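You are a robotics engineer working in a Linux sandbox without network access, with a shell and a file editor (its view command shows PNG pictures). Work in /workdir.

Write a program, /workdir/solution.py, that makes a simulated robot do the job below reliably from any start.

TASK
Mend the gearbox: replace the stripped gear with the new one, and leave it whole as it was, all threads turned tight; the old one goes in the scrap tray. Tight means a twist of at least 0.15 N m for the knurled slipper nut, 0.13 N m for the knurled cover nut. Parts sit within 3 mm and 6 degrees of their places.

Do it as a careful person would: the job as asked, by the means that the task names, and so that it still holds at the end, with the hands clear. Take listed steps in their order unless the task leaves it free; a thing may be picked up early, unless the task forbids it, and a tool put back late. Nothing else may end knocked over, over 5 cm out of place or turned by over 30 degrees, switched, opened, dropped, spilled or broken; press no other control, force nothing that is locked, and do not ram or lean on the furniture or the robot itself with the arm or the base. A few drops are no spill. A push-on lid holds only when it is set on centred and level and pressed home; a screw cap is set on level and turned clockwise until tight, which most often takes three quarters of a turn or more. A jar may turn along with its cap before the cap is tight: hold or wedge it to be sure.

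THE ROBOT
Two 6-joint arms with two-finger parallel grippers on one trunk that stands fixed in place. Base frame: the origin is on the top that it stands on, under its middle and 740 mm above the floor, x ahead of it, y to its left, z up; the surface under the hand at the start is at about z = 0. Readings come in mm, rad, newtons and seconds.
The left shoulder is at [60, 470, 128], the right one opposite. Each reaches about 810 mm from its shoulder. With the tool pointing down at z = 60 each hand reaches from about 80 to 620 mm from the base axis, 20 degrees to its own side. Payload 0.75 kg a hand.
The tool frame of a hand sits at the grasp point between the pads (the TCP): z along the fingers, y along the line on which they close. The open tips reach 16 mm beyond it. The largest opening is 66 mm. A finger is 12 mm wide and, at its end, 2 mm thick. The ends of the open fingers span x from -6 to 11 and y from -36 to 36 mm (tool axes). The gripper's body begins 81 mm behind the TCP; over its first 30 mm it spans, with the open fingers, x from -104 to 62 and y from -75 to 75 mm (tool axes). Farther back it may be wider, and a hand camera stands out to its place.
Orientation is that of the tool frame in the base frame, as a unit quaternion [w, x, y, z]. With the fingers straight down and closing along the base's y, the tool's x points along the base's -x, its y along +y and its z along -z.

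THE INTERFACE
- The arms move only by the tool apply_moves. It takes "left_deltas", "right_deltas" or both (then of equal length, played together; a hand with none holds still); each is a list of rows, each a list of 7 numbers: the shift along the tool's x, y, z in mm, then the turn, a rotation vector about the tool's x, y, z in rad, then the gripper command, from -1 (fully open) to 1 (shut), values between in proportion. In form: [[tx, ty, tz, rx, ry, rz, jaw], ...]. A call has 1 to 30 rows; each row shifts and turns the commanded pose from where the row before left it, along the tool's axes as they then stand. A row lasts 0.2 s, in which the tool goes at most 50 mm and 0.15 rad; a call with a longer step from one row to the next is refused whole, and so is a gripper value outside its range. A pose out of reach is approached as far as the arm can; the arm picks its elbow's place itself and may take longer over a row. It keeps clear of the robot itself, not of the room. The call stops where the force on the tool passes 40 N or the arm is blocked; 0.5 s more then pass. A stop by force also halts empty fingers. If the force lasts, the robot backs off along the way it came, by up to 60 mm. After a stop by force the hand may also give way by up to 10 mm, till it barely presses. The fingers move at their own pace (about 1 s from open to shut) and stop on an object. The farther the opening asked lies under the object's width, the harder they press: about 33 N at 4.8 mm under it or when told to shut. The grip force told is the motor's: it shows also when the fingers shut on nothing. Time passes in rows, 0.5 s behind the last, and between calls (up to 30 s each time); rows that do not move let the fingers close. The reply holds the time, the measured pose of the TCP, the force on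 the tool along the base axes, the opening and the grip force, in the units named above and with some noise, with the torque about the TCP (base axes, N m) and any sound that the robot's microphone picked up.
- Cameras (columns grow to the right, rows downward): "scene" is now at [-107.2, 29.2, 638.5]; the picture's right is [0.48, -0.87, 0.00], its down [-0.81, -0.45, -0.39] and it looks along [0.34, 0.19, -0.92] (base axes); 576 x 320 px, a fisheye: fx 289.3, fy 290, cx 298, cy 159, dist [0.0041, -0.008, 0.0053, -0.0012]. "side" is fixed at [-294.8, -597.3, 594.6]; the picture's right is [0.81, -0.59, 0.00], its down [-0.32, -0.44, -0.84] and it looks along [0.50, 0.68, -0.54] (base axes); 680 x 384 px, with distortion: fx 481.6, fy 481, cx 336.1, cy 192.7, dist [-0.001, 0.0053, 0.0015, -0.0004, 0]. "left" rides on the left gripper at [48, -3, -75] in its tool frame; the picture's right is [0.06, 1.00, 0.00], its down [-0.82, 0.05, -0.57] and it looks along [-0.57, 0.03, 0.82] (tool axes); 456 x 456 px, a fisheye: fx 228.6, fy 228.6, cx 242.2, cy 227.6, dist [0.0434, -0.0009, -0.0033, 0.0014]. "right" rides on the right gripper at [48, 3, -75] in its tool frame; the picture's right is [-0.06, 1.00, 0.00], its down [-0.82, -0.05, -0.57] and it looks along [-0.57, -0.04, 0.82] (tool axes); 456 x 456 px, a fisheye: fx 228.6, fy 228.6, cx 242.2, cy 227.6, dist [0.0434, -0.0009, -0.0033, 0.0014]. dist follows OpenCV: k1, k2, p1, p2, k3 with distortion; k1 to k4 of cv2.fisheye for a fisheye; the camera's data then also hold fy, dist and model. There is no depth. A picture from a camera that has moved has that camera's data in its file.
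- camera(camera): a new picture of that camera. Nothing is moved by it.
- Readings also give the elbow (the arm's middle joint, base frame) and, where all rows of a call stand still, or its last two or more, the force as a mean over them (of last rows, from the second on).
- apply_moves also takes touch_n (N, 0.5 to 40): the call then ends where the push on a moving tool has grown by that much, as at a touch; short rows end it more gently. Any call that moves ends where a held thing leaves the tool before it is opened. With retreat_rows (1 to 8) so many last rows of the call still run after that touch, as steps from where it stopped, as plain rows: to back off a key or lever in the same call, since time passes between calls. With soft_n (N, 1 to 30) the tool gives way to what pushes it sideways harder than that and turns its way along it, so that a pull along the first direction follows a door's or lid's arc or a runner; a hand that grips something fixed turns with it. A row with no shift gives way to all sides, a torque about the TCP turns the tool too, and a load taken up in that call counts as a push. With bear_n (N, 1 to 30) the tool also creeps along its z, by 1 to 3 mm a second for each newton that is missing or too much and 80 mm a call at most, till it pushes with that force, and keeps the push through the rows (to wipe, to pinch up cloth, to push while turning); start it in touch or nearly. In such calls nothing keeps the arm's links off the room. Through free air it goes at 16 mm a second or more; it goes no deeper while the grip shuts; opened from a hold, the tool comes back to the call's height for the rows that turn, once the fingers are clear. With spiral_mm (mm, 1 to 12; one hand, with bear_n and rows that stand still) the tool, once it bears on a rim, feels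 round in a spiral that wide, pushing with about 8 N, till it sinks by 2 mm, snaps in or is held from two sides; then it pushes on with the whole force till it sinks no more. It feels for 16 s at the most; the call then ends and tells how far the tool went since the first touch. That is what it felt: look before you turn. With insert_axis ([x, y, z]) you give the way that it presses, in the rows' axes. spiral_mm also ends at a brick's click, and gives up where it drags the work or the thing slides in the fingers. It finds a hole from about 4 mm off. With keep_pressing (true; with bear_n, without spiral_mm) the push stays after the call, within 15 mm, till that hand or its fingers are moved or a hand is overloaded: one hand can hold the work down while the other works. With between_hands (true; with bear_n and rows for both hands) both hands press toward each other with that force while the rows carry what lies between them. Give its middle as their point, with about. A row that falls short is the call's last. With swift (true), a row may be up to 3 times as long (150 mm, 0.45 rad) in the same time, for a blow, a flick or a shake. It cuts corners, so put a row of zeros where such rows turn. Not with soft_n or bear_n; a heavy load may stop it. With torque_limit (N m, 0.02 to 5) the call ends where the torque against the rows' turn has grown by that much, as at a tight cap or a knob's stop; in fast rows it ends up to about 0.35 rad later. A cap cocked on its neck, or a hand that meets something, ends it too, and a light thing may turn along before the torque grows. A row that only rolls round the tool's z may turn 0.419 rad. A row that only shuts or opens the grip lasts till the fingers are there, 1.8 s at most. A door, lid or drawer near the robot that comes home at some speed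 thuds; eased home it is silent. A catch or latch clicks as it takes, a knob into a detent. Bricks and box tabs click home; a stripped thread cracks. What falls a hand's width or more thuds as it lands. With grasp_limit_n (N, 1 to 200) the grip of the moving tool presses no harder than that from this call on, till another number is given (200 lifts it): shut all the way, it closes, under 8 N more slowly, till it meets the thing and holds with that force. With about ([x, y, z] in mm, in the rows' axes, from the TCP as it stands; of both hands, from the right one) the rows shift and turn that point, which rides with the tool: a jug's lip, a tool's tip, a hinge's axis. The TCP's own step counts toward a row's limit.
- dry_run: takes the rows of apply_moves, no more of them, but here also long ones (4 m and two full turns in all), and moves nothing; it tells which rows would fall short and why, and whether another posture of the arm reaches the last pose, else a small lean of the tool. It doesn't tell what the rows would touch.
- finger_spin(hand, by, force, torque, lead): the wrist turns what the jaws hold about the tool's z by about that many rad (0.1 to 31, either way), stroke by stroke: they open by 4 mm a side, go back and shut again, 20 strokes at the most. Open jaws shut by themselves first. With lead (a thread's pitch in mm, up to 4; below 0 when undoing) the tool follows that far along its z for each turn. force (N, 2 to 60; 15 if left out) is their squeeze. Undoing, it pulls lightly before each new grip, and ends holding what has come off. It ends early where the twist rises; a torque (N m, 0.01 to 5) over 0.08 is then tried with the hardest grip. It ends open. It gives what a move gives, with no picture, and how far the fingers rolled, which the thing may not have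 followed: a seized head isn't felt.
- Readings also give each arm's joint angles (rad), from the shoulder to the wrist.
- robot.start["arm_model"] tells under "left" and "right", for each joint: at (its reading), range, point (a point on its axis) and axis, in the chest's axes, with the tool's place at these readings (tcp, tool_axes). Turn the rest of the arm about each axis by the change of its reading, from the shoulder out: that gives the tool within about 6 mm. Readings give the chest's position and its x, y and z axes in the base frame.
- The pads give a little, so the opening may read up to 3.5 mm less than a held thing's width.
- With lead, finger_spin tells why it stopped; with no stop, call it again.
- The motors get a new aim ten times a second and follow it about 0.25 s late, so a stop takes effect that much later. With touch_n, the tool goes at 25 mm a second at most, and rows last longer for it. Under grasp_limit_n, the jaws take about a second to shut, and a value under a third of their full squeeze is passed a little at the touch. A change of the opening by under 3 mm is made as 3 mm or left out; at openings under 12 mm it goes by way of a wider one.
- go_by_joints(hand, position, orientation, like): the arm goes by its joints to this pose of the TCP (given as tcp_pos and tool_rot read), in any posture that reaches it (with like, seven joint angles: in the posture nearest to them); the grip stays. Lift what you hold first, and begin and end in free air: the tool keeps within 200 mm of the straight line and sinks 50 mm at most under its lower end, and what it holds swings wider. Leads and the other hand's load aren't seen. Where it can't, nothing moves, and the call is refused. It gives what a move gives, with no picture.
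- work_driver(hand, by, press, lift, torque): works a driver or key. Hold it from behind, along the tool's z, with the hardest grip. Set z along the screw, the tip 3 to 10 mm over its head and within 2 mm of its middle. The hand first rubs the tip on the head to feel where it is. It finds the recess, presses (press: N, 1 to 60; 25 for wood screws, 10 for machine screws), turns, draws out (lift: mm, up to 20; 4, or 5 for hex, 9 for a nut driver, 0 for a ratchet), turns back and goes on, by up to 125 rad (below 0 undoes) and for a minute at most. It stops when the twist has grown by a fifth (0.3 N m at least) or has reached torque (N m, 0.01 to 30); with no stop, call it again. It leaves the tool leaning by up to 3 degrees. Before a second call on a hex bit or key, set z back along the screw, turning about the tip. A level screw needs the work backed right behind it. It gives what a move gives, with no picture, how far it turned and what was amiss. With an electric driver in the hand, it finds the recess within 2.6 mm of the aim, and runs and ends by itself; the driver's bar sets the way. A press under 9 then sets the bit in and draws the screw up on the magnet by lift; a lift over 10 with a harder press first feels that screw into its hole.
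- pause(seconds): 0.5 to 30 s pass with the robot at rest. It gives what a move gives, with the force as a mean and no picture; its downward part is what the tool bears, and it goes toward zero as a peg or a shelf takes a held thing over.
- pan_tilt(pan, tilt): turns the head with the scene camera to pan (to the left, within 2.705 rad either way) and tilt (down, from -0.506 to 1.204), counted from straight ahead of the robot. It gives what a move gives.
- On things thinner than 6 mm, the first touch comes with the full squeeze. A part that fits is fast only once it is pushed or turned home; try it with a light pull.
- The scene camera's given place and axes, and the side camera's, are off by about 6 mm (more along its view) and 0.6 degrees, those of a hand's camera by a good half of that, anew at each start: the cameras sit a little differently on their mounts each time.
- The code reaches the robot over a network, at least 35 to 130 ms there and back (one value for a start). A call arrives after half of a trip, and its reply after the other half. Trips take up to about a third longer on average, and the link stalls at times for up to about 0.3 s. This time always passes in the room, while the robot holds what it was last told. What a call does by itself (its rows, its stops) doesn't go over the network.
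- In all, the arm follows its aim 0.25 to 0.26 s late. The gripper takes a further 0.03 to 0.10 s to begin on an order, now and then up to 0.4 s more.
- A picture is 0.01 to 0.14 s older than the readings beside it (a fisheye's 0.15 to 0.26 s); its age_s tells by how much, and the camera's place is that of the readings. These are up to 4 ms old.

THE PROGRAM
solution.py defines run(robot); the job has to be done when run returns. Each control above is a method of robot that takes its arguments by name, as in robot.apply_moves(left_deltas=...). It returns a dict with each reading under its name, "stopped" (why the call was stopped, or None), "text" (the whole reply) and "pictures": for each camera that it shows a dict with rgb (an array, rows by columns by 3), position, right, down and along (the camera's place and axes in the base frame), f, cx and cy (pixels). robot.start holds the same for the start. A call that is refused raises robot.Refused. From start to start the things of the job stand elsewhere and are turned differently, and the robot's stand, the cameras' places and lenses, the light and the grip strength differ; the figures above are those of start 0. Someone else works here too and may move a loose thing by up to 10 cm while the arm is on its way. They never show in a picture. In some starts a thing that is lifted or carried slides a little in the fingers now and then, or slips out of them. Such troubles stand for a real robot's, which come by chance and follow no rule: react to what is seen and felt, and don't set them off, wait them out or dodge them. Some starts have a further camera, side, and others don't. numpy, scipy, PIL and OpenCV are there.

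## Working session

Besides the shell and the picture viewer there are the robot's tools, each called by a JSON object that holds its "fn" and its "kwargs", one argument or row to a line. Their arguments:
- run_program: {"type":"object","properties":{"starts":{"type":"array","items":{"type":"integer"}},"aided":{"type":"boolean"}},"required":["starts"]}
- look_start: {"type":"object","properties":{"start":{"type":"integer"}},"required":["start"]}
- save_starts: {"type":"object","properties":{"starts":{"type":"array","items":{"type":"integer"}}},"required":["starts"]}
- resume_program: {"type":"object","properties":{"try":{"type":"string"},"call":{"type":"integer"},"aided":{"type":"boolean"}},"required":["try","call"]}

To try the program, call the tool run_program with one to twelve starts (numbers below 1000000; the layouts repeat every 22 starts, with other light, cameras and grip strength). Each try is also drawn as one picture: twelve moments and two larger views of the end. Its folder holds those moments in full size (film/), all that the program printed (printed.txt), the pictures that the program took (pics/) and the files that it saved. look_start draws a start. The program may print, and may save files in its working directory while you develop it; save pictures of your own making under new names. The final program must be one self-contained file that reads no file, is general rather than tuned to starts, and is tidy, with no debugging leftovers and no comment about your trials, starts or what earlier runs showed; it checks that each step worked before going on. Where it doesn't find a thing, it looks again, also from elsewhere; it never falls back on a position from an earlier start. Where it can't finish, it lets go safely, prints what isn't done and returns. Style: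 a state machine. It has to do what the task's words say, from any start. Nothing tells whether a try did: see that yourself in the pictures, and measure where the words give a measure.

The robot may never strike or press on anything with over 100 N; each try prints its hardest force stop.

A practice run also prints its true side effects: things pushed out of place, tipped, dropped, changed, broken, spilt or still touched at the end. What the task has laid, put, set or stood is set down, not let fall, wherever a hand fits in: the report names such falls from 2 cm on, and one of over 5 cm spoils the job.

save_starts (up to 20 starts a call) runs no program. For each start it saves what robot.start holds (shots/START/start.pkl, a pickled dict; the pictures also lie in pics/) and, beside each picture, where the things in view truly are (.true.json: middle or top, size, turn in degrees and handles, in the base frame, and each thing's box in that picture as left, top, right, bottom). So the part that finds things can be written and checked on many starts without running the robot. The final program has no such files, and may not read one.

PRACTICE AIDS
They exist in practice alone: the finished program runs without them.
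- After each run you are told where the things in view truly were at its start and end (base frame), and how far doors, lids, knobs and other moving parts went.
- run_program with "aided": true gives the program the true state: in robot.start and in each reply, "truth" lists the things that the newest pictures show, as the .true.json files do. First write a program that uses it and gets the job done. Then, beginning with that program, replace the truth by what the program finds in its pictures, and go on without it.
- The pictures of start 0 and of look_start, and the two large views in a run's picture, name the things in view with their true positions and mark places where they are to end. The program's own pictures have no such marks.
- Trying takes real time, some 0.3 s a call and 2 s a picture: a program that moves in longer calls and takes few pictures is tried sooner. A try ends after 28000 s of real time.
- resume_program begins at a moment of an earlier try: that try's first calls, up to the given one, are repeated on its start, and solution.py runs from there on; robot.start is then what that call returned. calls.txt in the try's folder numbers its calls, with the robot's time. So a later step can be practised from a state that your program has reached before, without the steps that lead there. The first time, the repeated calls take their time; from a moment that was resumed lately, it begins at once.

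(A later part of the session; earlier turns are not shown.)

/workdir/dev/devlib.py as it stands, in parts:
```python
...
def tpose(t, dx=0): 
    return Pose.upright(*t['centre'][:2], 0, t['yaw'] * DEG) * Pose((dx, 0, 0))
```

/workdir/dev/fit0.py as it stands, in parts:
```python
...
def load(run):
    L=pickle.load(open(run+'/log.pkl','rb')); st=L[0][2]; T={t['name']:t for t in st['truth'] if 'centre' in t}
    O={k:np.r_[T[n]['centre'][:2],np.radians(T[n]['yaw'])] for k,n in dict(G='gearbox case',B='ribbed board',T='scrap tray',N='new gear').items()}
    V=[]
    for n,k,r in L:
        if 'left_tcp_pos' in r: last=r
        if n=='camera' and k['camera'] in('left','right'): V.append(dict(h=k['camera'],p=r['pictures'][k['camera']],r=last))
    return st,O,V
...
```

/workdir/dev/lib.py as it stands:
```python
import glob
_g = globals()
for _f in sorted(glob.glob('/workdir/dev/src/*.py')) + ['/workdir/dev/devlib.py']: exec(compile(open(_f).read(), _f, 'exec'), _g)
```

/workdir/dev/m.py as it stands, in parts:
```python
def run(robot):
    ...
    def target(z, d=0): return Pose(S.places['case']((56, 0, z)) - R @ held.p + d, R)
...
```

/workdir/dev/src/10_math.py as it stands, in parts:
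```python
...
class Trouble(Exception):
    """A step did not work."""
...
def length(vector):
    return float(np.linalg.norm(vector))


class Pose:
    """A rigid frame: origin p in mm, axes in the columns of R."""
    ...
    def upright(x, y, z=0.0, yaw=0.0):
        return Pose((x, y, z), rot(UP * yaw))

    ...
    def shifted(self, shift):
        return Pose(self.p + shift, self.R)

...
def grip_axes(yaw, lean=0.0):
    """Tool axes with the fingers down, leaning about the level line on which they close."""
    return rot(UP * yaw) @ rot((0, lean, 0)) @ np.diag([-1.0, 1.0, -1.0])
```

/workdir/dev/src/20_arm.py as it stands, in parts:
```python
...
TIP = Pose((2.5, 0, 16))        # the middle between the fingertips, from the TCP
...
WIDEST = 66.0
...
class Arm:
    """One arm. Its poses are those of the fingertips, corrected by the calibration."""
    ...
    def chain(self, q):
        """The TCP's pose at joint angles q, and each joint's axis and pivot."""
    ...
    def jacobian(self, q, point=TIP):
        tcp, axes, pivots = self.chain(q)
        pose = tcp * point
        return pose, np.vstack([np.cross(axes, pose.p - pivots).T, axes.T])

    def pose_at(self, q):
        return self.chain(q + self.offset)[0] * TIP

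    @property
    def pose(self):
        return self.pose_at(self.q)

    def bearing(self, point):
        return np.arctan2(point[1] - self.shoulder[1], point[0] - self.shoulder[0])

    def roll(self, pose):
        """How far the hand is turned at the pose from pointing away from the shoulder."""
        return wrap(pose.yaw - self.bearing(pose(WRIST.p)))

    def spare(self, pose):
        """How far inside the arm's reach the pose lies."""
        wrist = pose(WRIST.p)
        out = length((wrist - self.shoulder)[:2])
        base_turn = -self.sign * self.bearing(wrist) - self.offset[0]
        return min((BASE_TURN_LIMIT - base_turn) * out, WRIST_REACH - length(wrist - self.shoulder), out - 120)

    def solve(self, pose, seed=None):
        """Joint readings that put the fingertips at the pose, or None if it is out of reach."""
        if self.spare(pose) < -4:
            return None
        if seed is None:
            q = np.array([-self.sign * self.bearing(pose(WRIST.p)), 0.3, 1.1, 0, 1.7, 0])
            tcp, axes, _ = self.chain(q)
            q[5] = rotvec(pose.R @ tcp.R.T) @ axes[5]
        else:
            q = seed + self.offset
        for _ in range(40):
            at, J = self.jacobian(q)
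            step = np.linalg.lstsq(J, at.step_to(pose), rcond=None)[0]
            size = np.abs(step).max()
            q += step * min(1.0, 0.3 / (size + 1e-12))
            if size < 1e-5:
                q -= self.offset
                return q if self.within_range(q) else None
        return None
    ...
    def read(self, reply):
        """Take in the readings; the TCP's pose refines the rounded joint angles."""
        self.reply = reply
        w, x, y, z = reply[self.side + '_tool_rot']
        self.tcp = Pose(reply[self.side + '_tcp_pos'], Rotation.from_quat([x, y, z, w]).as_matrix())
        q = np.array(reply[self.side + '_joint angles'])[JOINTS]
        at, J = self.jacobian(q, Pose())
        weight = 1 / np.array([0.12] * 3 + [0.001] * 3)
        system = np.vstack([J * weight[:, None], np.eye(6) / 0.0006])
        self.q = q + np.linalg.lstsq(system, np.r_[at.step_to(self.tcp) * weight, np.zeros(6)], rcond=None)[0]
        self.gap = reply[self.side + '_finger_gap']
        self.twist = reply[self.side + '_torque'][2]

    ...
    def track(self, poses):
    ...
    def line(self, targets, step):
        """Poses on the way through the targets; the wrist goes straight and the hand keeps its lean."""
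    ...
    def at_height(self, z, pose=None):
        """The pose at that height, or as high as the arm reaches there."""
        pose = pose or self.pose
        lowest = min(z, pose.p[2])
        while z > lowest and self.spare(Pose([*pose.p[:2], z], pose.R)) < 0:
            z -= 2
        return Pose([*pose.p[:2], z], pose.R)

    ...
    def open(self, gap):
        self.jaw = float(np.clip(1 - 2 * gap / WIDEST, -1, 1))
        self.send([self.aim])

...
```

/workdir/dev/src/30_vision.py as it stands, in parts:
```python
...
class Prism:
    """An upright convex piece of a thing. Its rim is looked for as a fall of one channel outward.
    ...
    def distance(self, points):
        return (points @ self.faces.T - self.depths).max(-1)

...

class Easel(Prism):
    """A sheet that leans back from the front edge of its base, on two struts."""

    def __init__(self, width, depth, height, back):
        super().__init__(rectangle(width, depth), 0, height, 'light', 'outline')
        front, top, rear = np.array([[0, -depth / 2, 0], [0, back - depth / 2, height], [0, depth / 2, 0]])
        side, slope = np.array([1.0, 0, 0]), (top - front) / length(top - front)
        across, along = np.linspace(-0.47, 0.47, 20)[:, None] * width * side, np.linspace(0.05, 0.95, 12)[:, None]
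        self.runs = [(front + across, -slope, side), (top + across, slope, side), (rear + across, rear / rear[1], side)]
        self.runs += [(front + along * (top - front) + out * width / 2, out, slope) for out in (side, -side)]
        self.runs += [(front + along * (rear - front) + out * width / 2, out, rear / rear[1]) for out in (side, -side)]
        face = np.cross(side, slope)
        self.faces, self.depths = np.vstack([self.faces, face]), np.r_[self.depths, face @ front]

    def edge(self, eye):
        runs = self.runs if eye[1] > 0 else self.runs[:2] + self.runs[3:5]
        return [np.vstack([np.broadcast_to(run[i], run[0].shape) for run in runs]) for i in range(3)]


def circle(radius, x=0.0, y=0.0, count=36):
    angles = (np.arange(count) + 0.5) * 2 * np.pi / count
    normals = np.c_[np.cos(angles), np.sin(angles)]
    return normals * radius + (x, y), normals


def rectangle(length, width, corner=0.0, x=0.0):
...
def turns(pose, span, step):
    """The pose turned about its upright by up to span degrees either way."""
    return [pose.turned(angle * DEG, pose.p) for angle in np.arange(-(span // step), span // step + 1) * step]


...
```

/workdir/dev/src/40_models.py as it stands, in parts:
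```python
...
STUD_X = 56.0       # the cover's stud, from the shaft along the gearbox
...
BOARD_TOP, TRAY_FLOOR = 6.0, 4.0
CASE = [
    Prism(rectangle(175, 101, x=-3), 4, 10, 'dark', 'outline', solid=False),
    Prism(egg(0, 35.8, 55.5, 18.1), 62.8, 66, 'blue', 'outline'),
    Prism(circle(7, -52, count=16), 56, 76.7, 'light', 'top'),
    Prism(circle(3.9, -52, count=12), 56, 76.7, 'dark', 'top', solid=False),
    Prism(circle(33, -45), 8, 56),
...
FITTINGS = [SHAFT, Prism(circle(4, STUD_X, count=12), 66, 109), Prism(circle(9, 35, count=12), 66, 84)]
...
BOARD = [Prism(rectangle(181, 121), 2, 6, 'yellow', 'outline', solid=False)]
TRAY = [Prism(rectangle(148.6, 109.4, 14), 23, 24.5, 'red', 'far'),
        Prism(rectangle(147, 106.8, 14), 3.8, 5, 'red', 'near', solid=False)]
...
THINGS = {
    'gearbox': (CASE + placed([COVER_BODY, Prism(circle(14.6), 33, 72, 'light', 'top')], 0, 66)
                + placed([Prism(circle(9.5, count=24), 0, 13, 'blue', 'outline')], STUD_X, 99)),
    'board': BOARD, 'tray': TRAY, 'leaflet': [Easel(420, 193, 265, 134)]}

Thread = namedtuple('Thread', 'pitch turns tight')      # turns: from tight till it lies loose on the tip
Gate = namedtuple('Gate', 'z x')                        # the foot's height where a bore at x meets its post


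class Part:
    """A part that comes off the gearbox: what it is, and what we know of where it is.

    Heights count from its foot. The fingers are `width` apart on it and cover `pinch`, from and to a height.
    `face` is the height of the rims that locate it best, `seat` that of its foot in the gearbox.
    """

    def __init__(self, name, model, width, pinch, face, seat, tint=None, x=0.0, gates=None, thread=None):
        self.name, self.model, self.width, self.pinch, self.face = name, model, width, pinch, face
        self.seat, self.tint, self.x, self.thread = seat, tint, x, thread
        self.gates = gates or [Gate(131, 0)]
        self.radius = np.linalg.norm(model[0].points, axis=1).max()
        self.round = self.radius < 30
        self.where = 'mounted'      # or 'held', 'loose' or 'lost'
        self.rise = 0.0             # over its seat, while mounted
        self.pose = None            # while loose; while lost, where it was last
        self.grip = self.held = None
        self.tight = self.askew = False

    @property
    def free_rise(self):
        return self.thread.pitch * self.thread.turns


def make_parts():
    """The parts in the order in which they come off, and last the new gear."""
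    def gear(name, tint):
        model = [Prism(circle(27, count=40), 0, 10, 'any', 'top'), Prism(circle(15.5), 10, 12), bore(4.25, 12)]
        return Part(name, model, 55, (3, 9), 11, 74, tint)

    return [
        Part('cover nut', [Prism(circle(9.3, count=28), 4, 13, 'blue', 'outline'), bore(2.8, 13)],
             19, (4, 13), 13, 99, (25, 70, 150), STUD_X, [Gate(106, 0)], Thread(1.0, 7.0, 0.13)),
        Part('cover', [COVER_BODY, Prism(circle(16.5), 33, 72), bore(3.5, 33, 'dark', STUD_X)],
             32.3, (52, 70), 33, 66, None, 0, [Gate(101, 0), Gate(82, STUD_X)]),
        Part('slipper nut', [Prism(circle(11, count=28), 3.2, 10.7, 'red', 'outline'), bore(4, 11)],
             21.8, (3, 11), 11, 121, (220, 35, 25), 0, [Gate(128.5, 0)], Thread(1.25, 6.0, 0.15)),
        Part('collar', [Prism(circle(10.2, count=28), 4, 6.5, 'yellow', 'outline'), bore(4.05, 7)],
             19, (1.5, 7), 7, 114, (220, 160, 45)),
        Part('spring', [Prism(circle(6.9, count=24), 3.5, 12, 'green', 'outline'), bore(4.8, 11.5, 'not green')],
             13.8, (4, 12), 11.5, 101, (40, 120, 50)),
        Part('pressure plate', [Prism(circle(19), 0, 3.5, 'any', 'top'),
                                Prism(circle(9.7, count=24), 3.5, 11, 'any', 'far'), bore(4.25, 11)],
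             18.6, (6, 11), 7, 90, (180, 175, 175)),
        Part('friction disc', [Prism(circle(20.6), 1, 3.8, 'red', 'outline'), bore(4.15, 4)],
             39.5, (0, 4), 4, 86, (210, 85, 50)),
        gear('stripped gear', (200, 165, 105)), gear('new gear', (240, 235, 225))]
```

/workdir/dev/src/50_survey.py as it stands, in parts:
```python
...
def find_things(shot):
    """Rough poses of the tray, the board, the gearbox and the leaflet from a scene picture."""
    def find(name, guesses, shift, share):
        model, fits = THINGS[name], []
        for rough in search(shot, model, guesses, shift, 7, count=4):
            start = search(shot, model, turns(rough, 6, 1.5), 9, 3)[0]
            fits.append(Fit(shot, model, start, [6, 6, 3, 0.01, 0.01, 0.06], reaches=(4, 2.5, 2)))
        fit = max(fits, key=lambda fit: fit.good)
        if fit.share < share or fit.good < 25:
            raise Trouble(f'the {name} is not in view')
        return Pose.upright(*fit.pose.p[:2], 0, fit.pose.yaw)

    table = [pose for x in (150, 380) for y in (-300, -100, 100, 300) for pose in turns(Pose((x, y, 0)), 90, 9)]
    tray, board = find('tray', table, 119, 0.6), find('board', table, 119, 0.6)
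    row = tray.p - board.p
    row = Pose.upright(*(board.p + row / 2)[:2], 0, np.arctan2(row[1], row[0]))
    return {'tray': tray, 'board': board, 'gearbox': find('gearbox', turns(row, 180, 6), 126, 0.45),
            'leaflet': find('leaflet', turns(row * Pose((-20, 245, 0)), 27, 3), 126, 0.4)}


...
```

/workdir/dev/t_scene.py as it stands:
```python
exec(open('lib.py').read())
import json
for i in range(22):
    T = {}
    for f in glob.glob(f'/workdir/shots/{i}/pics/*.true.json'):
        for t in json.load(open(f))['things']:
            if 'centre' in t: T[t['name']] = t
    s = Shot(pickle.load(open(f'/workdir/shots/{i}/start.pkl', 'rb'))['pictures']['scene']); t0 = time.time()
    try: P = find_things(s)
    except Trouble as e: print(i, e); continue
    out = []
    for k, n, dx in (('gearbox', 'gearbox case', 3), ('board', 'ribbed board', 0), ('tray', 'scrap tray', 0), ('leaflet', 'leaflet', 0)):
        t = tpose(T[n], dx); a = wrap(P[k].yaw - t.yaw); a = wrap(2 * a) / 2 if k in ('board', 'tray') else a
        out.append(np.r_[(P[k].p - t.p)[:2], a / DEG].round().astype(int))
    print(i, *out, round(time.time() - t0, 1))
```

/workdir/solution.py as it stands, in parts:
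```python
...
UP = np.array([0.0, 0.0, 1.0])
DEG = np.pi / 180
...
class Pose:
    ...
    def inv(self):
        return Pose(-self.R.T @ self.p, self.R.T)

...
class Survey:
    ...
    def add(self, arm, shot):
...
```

View /tmp/s.png

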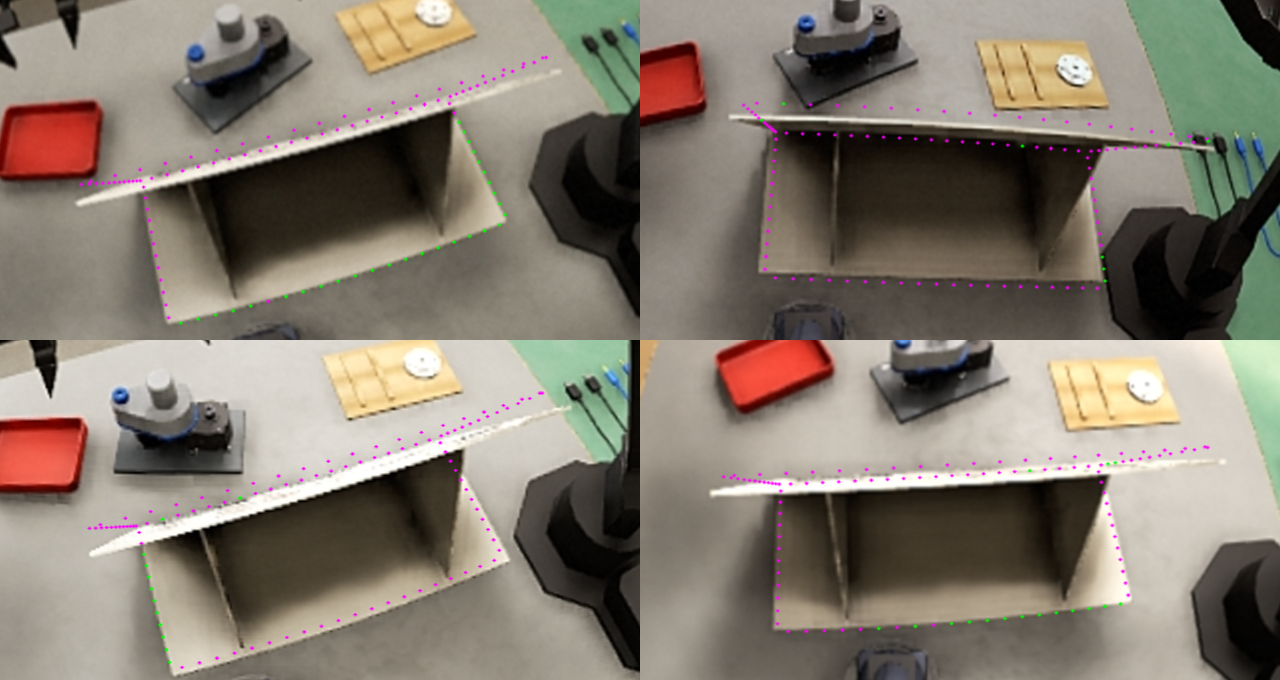

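```bash
cd /workdir/dev; python - <<'EOF'
p = 'src/30_vision.py'; s = open(p).read()
a = s.index("class Easel("); b = s.index("def circle(")
s = s[:a] + '''class Easel(Prism):
    """The leaflet: a sheet that leans back from the front edge of its base, which shows from behind."""

    def __init__(self, from_behind=False, width=420.0, depth=193.0, height=265.0, lean=30 * DEG):
        super().__init__(rectangle(width, depth), 0, height, 'any' if from_behind else 'light', 'outline')
        side, back, slope = np.eye(3)[0], np.eye(3)[1], np.array([0, np.sin(lean), np.cos(lean)])
        front, up = -back * depth / 2, slope * height / slope[2]
        across, along = np.linspace(-0.47, 0.47, 20)[:, None] * width * side, np.linspace(0.05, 0.95, 12)[:, None]
        runs = [(front + across, -slope, side), (front + up + across, slope, side)]
        runs += [(front + along * up + out * width / 2, out, slope) for out in (side, -side)]
        if from_behind:
            runs += [(across - front, back, side)]
            runs += [(front + along * depth * back + out * width / 2, out, back) for out in (side, -side)]
        self.border = [np.vstack([np.broadcast_to(run[i], run[0].shape) for run in runs]) for i in range(3)]
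        face = np.cross(side, slope)
        self.faces, self.depths = np.vstack([self.faces, face]), np.r_[self.depths, face @ front]

    def edge(self, eye):
        return self.border


''' + s[b:]
open(p, 'w').write(s)
p = 'src/40_models.py'; s = open(p).read()
s = s.replace("    'board': BOARD, 'tray': TRAY, 'leaflet': [Easel(420, 193, 265, 134)]}", "    'board': BOARD, 'tray': TRAY}\nLEAFLET = [Easel()]")
open(p, 'w').write(s)
p = 'src/50_survey.py'; s = open(p).read()
s = s.replace('''    def find(name, guesses, shift, share):
        model, fits = THINGS[name], []
''', '''    def find(name, guesses, shift, share, model=None):
        model, fits = model or THINGS[name], []
''')
s = s.replace('''    return {'tray': tray, 'board': board, 'gearbox': find('gearbox', turns(row, 180, 6), 126, 0.45),
            'leaflet': find('leaflet', turns(row * Pose((-20, 245, 0)), 27, 3), 126, 0.4)}''', '''    behind = row * Pose((0, 245, 0))
    easel = [Easel(from_behind=behind.inv()(shot.camera.p)[1] > 0)]
    return {'tray': tray, 'board': board, 'gearbox': find('gearbox', turns(row, 180, 6), 126, 0.45),
            'leaflet': find('leaflet', turns(behind, 27, 3), 140, 0.4, easel)}''')
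open(p, 'w').write(s)
EOF
python t_scene.py | awk '{print $0}' | cut -c1-70 | egrep '^(5|7|11|13|0|9|12|20) |not'
```

```text
0 [ 6  1 -1] [ 9 -1  0] [7 3 0] [ 6  0 -1] 3.5
5 [-1  2  0] [-2  3 -1] [ 4  2 -2] [1 3 0] 2.6
7 [5 8 1] [7 8 0] [8 8 0] [8 7 0] 2.7
9 [ 7 -7  0] [ 6 -9  0] [ 8 -5  0] [10 -6  1] 2.5
11 [-6 -3  0] [-10  -4   0] [-2 -1 -1] [-9 -1  0] 2.6
12 [ 1 -5  0] [ 5 -8  0] [ 4 -7 -2] [ 7 -8  0] 2.7
13 [ 3 -1  0] [ 1 -3 -1] [ 9  3 -2] [1 4 0] 2.7
20 [-9 -2  0] [-8 -2  0] [-3 -6 -2] [-5  1  0] 2.6
```

```bash
cd /workdir/dev; python - <<'EOF'
p = 'src/40_models.py'; s = open(p).read()
a = s.index("Thread = namedtuple"); b = s.index("class Part:")
s = s[:a] + '''Thread = namedtuple('Thread', 'pitch turns tight')      # turns: from tight till it lies loose on the tip

# A gate is where a part that is lowered may land on something instead of slipping over it: the height of its
# foot there, how far it must sink to be through, and the offsets (x, y, twist) at which to try.
Gate = namedtuple('Gate', 'z sink offsets loose')
SHIFTS = [(0, 0, 0)] * 2 + [(r * np.cos(a), r * np.sin(a), 0) for r, count in ((1.4, 6), (2.5, 8))
                            for a in np.arange(count) * 2 * np.pi / count]
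SHAFT_TIP = Gate(131, 4, SHIFTS, True)
PINION = Gate(84, 4, [(0, 0, a * DEG) for a in (0, 2.2, -2.2, 1.1, -1.1, 3.3)], False)
UNDER_KNOB = Gate(101, 4, SHIFTS, True)
STUD_HOLE = Gate(82, 4, [(x / 2, 0, y / STUD_X) for x, y, _ in SHIFTS], True)


''' + s[b:]
s = s.replace("x=0.0, gates=None, thread=None", "x=0.0, gates=(SHAFT_TIP,), thread=None")
s = s.replace('''        self.seat, self.tint, self.x, self.thread = seat, tint, x, thread
        self.gates = gates or [Gate(131, 0)]
''', '''        self.seat, self.tint, self.x, self.gates, self.thread = seat, tint, x, gates, thread
''')
s = s.replace('''    @property
    def free_rise(self):
        return self.thread.pitch * self.thread.turns
''', '''    @property
    def opening(self):
        return min(WIDEST, self.width + (10 if self.thread else 14))

    @property
    def free_rise(self):
        return self.thread.pitch * self.thread.turns if self.thread else 0.0

    @property
    def clear(self):
        """The height of its foot at which it passes over the gearbox."""
        return 148.0 if self.x else 142.0

    def grasp(self, at, yaw, lean):
        """The fingertips' pose on the part standing at a pose. A nut is taken on the wrist's own axis."""
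        low, high = self.pinch
        middle = at.p + UP * ((low + high) / 2 + 5 * abs(np.sin(lean)))
        return Pose(middle, grip_axes(yaw, lean)) * Pose((TIP.p[0] if self.thread else 1.0, 0, (high - low) / 2))

    def carried(self, to, yaw):
        """The fingertips' pose that brings the held part to a pose; a round one keeps to the hand's yaw."""
        if not self.round:
            yaw = to.yaw - (Pose(R=grip_axes(0, self.grip.lean)) * self.held).yaw
        axes = grip_axes(yaw, self.grip.lean)
        return Pose(to.p - axes @ self.held.p, axes)

    def levelled(self, pose):
        return Pose.upright(*(pose(UP * self.face) - UP * self.face), pose.yaw)
''')
s = s.replace("return Part(name, model, 55, (3, 9), 11, 74, tint)", "return Part(name, model, 55, (3, 9), 11, 74, tint, gates=(SHAFT_TIP, PINION))")
s = s.replace("[Gate(106, 0)], Thread(1.0, 7.0, 0.13)", "[Gate(108.5, 1.3, SHIFTS, True)], Thread(1.0, 6.5, 0.13)")
s = s.replace("[Gate(101, 0), Gate(82, STUD_X)]", "(UNDER_KNOB, STUD_HOLE)")
s = s.replace("[Gate(128.5, 0)], Thread(1.25, 6.0, 0.15)", "[Gate(131, 1.3, SHIFTS, True)], Thread(1.25, 6.3, 0.15)")
s = s.replace("39.5, (0, 4), 4, 86", "39.5, (-0.5, 4), 4, 86")
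open(p, 'w').write(s)
p = 'src/20_arm.py'; s = open(p).read()
s = s.replace("self.twist = reply[self.side + '_torque'][2]", "self.twist = -self.tcp.R[:, 2] @ reply[self.side + '_torque']      # counterclockwise from above")
open(p, 'w').write(s)
EOF
cat > src/60_plan.py <<'EOF'


# ---------------------------------------------------------------- planning

Grip = namedtuple('Grip', 'arm yaw lean')       # yaw: from the gearbox's own
Stroke = namedtuple('Stroke', 'arm lean first last')    # the hand's yaws, clockwise end first
LEANS = np.array([0, 3, -3, 6, -6, 9, -9, 12, -12, 15, -15, 19, -19, 24, -24]) * DEG
MOST_ROLL = 2.75
TRAVEL_HEIGHT = 155.0
LINK_RADIUS = 22.0
MAST = [Prism(circle(55, 16, count=12), 0, 60), Prism(circle(32, 0, count=12), 0, 330)]
SLABS = {'gearbox': [Prism(rectangle(175, 101, x=-3), 0, 10)], 'board': [Prism(rectangle(181, 121), 0, 14)],
         'tray': [Prism(rectangle(150, 110), 0, 28)]}
HAND_BODY = np.vstack([np.mgrid[-107:60:10j, -75:75:9j, -97:-127:2j].reshape(3, -1).T,
                       np.mgrid[25:65:3j, -22:22:3j, -76:-76:1j].reshape(3, -1).T])


def hand_points(gap):
    """Points on the outside of the hand, from the fingertips."""
    fingers = [(x, side * (gap / 2 + 2 + 0.44 * up), -up) for up in (0, 6, 12, 20, 28, 36, 50, 65, 80)
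               for x in (4.85 + 0.2 * up, 0, -4.85 - 0.36 * up) for side in (1, -1)]
    return np.vstack([fingers, HAND_BODY])


def outline_points(part):
    return np.vstack([np.c_[prism.points, np.full(len(prism.points), z)]
                      for prism in part.model[:2] for z in (prism.foot, prism.top)])


def clearance(points, things):
    """The least distance of the points from the things, each a model and its pose."""
    return min(prism.distance(place.inv()(points)).min() for model, place in things for prism in model)


class Bench:
    """Where the things stand, and which grips, ways and free spots that leaves."""

    def __init__(self, arms, parts):
        self.arms, self.parts, self.places = arms, parts, {}
        self.shunned = []       # spots where something was in the way

    def mount(self, part, z=None):
        """The part's pose on its shaft or stud, with its foot at a height or where it now is."""
        return self.places['gearbox'] * Pose((part.x, 0, part.seat + part.rise if z is None else z))

    def in_tray(self, pose):
        return np.all(np.abs(self.places['tray'].inv()(pose.p)) < (50, 30, 12))

    def mounted(self, but=None):
        return [(part.model, self.mount(part)) for part in self.parts if part.where == 'mounted' and part is not but]

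    def tall(self):
        return [(LEAFLET, self.places['leaflet']), (MAST, Pose())]

    def things(self, but=None, on=None):
        """All that stands on the table, but one part and the thing that it lies on."""
        things = [(model, self.places[name]) for name, model in SLABS.items() if name != on]
        things += [(part.model, part.pose) for part in self.parts if part.where == 'loose' and part is not but]
        things += [([Prism(circle(25, count=8), 0, 20)], spot) for spot in self.shunned]
        return things + [(CASE[1:] + FITTINGS, self.places['gearbox'])] + self.mounted(but) + self.tall()

    def support(self, point):
        """The name and the height of what a part lies on at a point."""
        for name, z in (('tray', TRAY_FLOOR), ('board', BOARD_TOP), ('gearbox', 10.0)):
            if clearance(np.array([[*point[:2], 1]]), [(SLABS[name], self.places[name])]) < 0:
                return name, z
        return 'table', 0.0

    def links_clear(self, arm, path):
        """Whether the arm's links keep off the leaflet along a path of joint readings."""
        joints = np.array([arm.chain(q)[2][[1, 2, 4]] for q in path])
        points = np.concatenate([np.linspace(joints[:, i], joints[:, i + 1], 14) for i in (0, 1)]).reshape(-1, 3)
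        return clearance(points, self.tall()[:1]) > LINK_RADIUS + 6

    def suits(self, arm, pose, gap, things, room, spare=6.0):
        """Whether the hand gets to the pose with room to spare."""
        if arm.spare(pose) < spare or abs(arm.roll(pose)) > MOST_ROLL:
            return False
        points = pose(hand_points(gap))
        if clearance(points, things) < room or clearance(points, self.tall()) < 15:
            return False
        q = arm.solve(pose)
        return q is not None and self.links_clear(arm, [q])

    def route(self, arm, target, height, part=None):
        """Joint readings that lead to the target: up to the height at least, across and down."""
        points = hand_points(arm.gap)
        if part is not None:
            points = np.vstack([points, part.held(outline_points(part))])
        for z in (height, 200, 250, 295):
            z = max(z, height)
            ends = [arm.at_height(max(z, arm.pose.p[2] - 60)), arm.at_height(max(z, target.p[2]), target)]
            poses = arm.line(ends + [target], 30)
            if min(clearance(pose(points), self.tall()) for pose in poses) > 8:
                path = arm.track(poses)
                if self.links_clear(arm, path):
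                    return path
        raise Trouble(f'the {arm.side} hand has no free way to {np.round(target.p)}')

    def beside(self, part):
        """What the fingers have to keep off when they are on the part in the gearbox."""
        if part.x:
            return [([self.parts[1].model[1]], self.mount(self.parts[1], self.parts[1].seat))]
        return [(FITTINGS[1:], self.places['gearbox'])]

    def mount_grips(self, part, working):
        """Grips that lift the part off the gearbox or set it on, the best first."""
        box, options = self.places['gearbox'], []
        for arm in self.arms:
            for lean in LEANS:
                for yaw in np.arange(-180, 180, 15) * DEG:
                    poses = [part.grasp(self.mount(part, z), box.yaw + yaw, lean)
                             for z in (part.seat + part.free_rise, part.clear)]
                    spare = min(arm.spare(pose) for pose in poses)
                    if spare < 6 or not part.round and abs(np.cos(yaw)) > 0.72:
                        continue
                    cost = abs(lean) / DEG + 2.5 * (arm is not working) + 0.2 * max(0, 16 - spare)
                    if part.thread:
                        cost += abs(arm.roll(poses[0]) - 1.8)
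                    else:
                        cost += 1.5 * (1 - np.cos(yaw)) if part.round else 10 * np.cos(yaw) ** 2
                        cost += 3 * max(0, abs(arm.roll(poses[0])) - 2)
                    options.append((cost, Grip(arm, yaw, lean), poses))
        for _, grip, poses in sorted(options, key=lambda option: option[0]):
            if all(self.suits(grip.arm, pose, part.opening, self.beside(part), 3) for pose in poses):
                yield grip

    def table_yaw(self, part, at, grip, room=6.0, spare=6.0):
        """The hand's yaw at which the grip takes the part where it stands, or None."""
        arm, things = grip.arm, self.things(part, self.support(at.p)[0])
        if part.round:
            yaws = arm.bearing(at.p) + np.array([0, 1, -1, 2, -2, 3, -3, 4, -4, 5, -5]) * 30 * DEG
        else:
            yaws = [at.yaw + grip.yaw]
        for yaw in yaws:
            pose = part.grasp(at, yaw, grip.lean)
            if (arm.spare(pose.shifted(UP * (part.clear - at.p[2]))) > spare
                    and self.suits(arm, pose, part.opening, things, room, spare)):
                return yaw
        return None

    def free_spot(self, part, grip):
        """The nearest pose on the table where the grip can leave the part, and the hand's yaw; or None."""
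        box, things, outline = self.places['gearbox'], self.things(part), outline_points(part)
        spots = np.mgrid[110:521:14, -378:379:14, 0:1].reshape(3, -1).T
        leaflet = self.places['leaflet'].inv()(spots)
        spots = spots[(leaflet[:, 1] < -100) | (np.abs(leaflet[:, 0]) > 230) & (leaflet[:, 1] < 40)]
        for spot in sorted(spots, key=lambda spot: length(spot - box.p) + 0.3 * length(spot - grip.arm.shoulder)):
            for yaw in [0] if part.round else box.yaw + np.array([0, 1, -1, 2, -2, 3, -3, 4]) * 45 * DEG:
                at = Pose.upright(*spot, yaw)
                if clearance(at(outline), things) > 20:
                    hand = self.table_yaw(part, at, grip, 10, 15)
                    if hand is not None:
                        return at, hand
        return None

    def stroke(self, part, working):
        """The arm, the lean and the range of yaws with which a nut is turned best."""
        best, rolls = (-np.inf, None), np.arange(-MOST_ROLL + 0.05, MOST_ROLL, 0.1)
        for lean in LEANS:
            for arm in self.arms:
                penalty = 0.13 * abs(lean) / DEG + 0.4 * (arm is not working)
                if 3.5 - penalty <= best[0]:
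                    continue
                run = []
                for yaw in arm.bearing(self.mount(part).p) + rolls:
                    pose = part.grasp(self.mount(part, part.seat), yaw, lean)
                    fits = (arm.spare(pose.shifted(UP * 20)) > 4
                            and self.suits(arm, pose, part.opening, self.beside(part), 1.5, 4))
                    run = run + [yaw] if fits else []
                    if len(run) > 8 and min(run[-1] - run[0], 3.5) - penalty >= best[0]:
                        best = min(run[-1] - run[0], 3.5) - penalty, Stroke(arm, lean, run[0], run[-1])
        if best[1] is None:
            raise Trouble(f'no hand can turn the {part.name}')
        return best[1]
EOF
cat > t_plan.py <<'EOF'
exec(open('lib.py').read())
import json, sys
class R: pass
for i in (map(int, sys.argv[1:]) if sys.argv[1:] else range(22)):
    T = {t['name']: t for f in glob.glob(f'/workdir/shots/{i}/pics/*.true.json') for t in json.load(open(f))['things'] if 'centre' in t}
    r = R(); r.start = pickle.load(open(f'/workdir/shots/{i}/start.pkl', 'rb')); arms = [Arm(r, 'left'), Arm(r, 'right')]; parts = make_parts()
    B = Bench(arms, parts); B.places = dict(gearbox=tpose(T['gearbox case'], 3), board=tpose(T['ribbed board']), tray=tpose(T['scrap tray']), leaflet=tpose(T['leaflet']))
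    new = parts[-1]; new.where = 'loose'; new.pose = Pose([*T['new gear']['centre'][:2], 6]); w = None; out = f'{i}:'; t0 = time.time()
    f = lambda g: f'{g.arm.side[0]}{g.lean / DEG:.0f}'
    for p in parts:
        if p.thread: s = B.stroke(p, w); w = s.arm; out += f' [{f(s)} {s.last - s.first:.1f}]'
        tried = set()
        for g in B.mount_grips(p, w):
            if p.name == 'new gear': ok = B.table_yaw(p, p.pose, g)
            elif p.name == 'stripped gear': ok = B.table_yaw(p, B.places['tray'].shifted(UP * 4), g)
            else:
                if (g.arm, g.lean) in tried: continue
                tried.add((g.arm, g.lean)); ok = B.free_spot(p, g)
            if ok is not None: break
        else: out += ' NONE'; continue
        w = g.arm; out += f' {f(g)}/{g.yaw / DEG:.0f}'
        if 'gear' not in p.name: p.where, p.pose = 'loose', ok[0]; out += f'({p.pose.p[0]:.0f},{p.pose.p[1]:.0f})'
    print(out, round(time.time() - t0))
EOF
python t_plan.py
```

```text
0: [r6 2.2] r-3/-90(194,-126) l3/90(236,252) [l0 4.9] l3/120(236,140) l-3/-30(222,322) l-3/-30(264,308) l-3/-30(138,364) l-3/-30(320,308) r-9/-60 l-3/-30 5
1: [l0 5.4] l0/135(250,182) l0/90(264,252) [l0 5.4] l0/135(222,350) l0/0(278,322) l0/0(334,308) l0/0(264,378) l0/0(334,364) r3/30 l0/0 5
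2: [r9 1.8] r-6/-60(236,-112) r3/90(362,-168) [l0 5.4] l3/150(152,126) l-3/-30(222,126) l-3/-30(180,154) l-3/-30(278,-14) l-3/-30(264,168) r-3/-60 l-3/-30 6
3: [r-3 2.4] r-3/-90(180,-126) l0/90(236,238) [l0 5.4] l0/135(222,168) l0/15(222,308) l0/15(278,294) l0/15(334,280) l0/15(222,364) r3/60 l0/15 5
4: [r0 5.4] r-3/-75(264,-154) r0/90(306,-210) [r0 5.4] r0/-75(278,-112) r0/-60(292,-70) r0/-60(292,-28) r0/-60(110,-336) r0/-60(166,-378) r0/-60 l-6/-30 5
5: [r-6 2.6] r-3/-30(348,-182) r-3/-90(516,-238) [r0 5.4] r0/45(404,-196) r0/0(446,-182) r0/0(320,-210) r0/0(320,-140) r0/0(292,-364) l-24/-165 r0/0 6
6: [l-9 0.8] l9/150(278,154) l0/90(306,364) [l0 5.4] l0/150(250,-14) l0/0(278,210) l0/0(278,252) l0/0(278,56) l6/45(460,378) r-9/-120 l0/0 11
7: [l-9 2.2] l9/-15(320,70) r-19/-60(460,-196) [r-19 0.8] r-15/-30(348,-154) r-15/-45(306,-168) r-19/-15(320,-112) r-19/-30(362,-210) r-19/-30(488,-266) l24/-15 r-19/-30 6
8: [r9 1.3] r-9/-75(236,-140) r9/90(278,-196) [r-12 2.1] r-9/-75(236,-56) r6/90(180,-308) r6/90(236,-98) r6/90(124,-336) l-6/-45(194,140) r-9/-60 l-6/-45 5
9: [r19 0.9] r-15/-75(208,-70) r12/90(236,-196) [l12 1.6] l9/135(180,140) l-9/-45(222,126) l-9/-45(138,154) l-9/-45(236,0) l-9/-45(278,126) r-15/-60 l-9/-45 4
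10: [r0 5.4] r0/-120(166,-154) r0/90(236,-154) [r0 5.4] r0/-120(152,-196) r0/30(138,-252) r0/30(124,-294) r0/30(306,-336) r0/30(362,-364) r0/30 l0/15 5
11: [l0 5.4] l3/30(320,112) l-19/-105(292,168) [l-15 1.8] l12/30(208,140) l-12/-120(488,98) l-12/-120(222,182) l-12/-120(516,140) l-12/-120(320,252) l-12/-120 r-24/30 6
12: [r0 5.4] r0/-90(250,-266) r0/-90(278,-322) [r0 5.4] r0/-90(152,-350) r0/60(194,-350) r0/60(222,-378) r0/60(362,-322) r0/60(390,-378) r0/60 l0/15 6
13: [r-9 1.6] r-12/-60(362,-154) r-12/-90(516,-210) [r-6 2.4] r-3/-45(334,-112) r-3/-60(390,-182) r-6/-45(306,-42) r-6/-45(306,-322) r-3/-45(516,-294) NONE r-6/-45 5
14: [l0 5.4] l0/90(264,168) l0/-90(264,336) [l0 5.4] l0/90(264,210) l0/0(250,252) l0/0(348,378) l0/0(404,378) r3/30(222,-70) r3/30 l0/0 11
15: [r6 2.3] r-3/-90(166,-126) l0/90(250,224) [l0 5.4] l0/135(222,294) l0/30(278,294) l0/30(320,266) l0/30(250,336) l0/30(166,378) r6/60 l0/30 5
16: [l0 5.4] l0/90(250,140) l3/90(306,294) [l-3 2.5] l3/90(278,84) l3/60(278,42) l3/60(278,168) l3/60(278,364) l3/60(348,364) r9/45 l3/60 6
17: [r-6 2.4] r-3/-120(180,-112) l9/90(292,378) [l12 2.0] l12/90(222,126) r12/45(180,-70) r12/45(138,-98) r12/45(250,-140) r12/45(250,-210) r12/45 l9/45 20
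18: [l0 5.4] l0/90(208,126) l3/90(264,70) [l-6 2.4] l3/90(278,224) l3/45(278,280) l3/45(278,322) l3/45(278,378) l3/45(348,378) r6/45 l3/45 4
19: [r6 2.1] r-6/-60(236,-112) r0/90(278,-210) [r0 5.4] r0/-60(180,-126) r0/-45(264,-84) r0/-45(208,-154) r0/-45(222,-322) r0/-45(292,-294) r0/-45 l0/15 6
20: [l0 5.4] l0/75(194,126) l6/90(250,280) [l-9 2.3] l6/75(236,84) l6/45(236,140) l6/45(264,42) l6/45(222,378) l6/45(334,336) r6/30 l6/45 6
21: [l0 5.4] r0/-135(264,-140) r0/90(278,-210) [r0 5.4] r0/-135(222,-280) r0/15(264,-294) r0/15(180,-98) r0/15(124,-322) r0/15(222,-336) r0/15 l0/0 6
```

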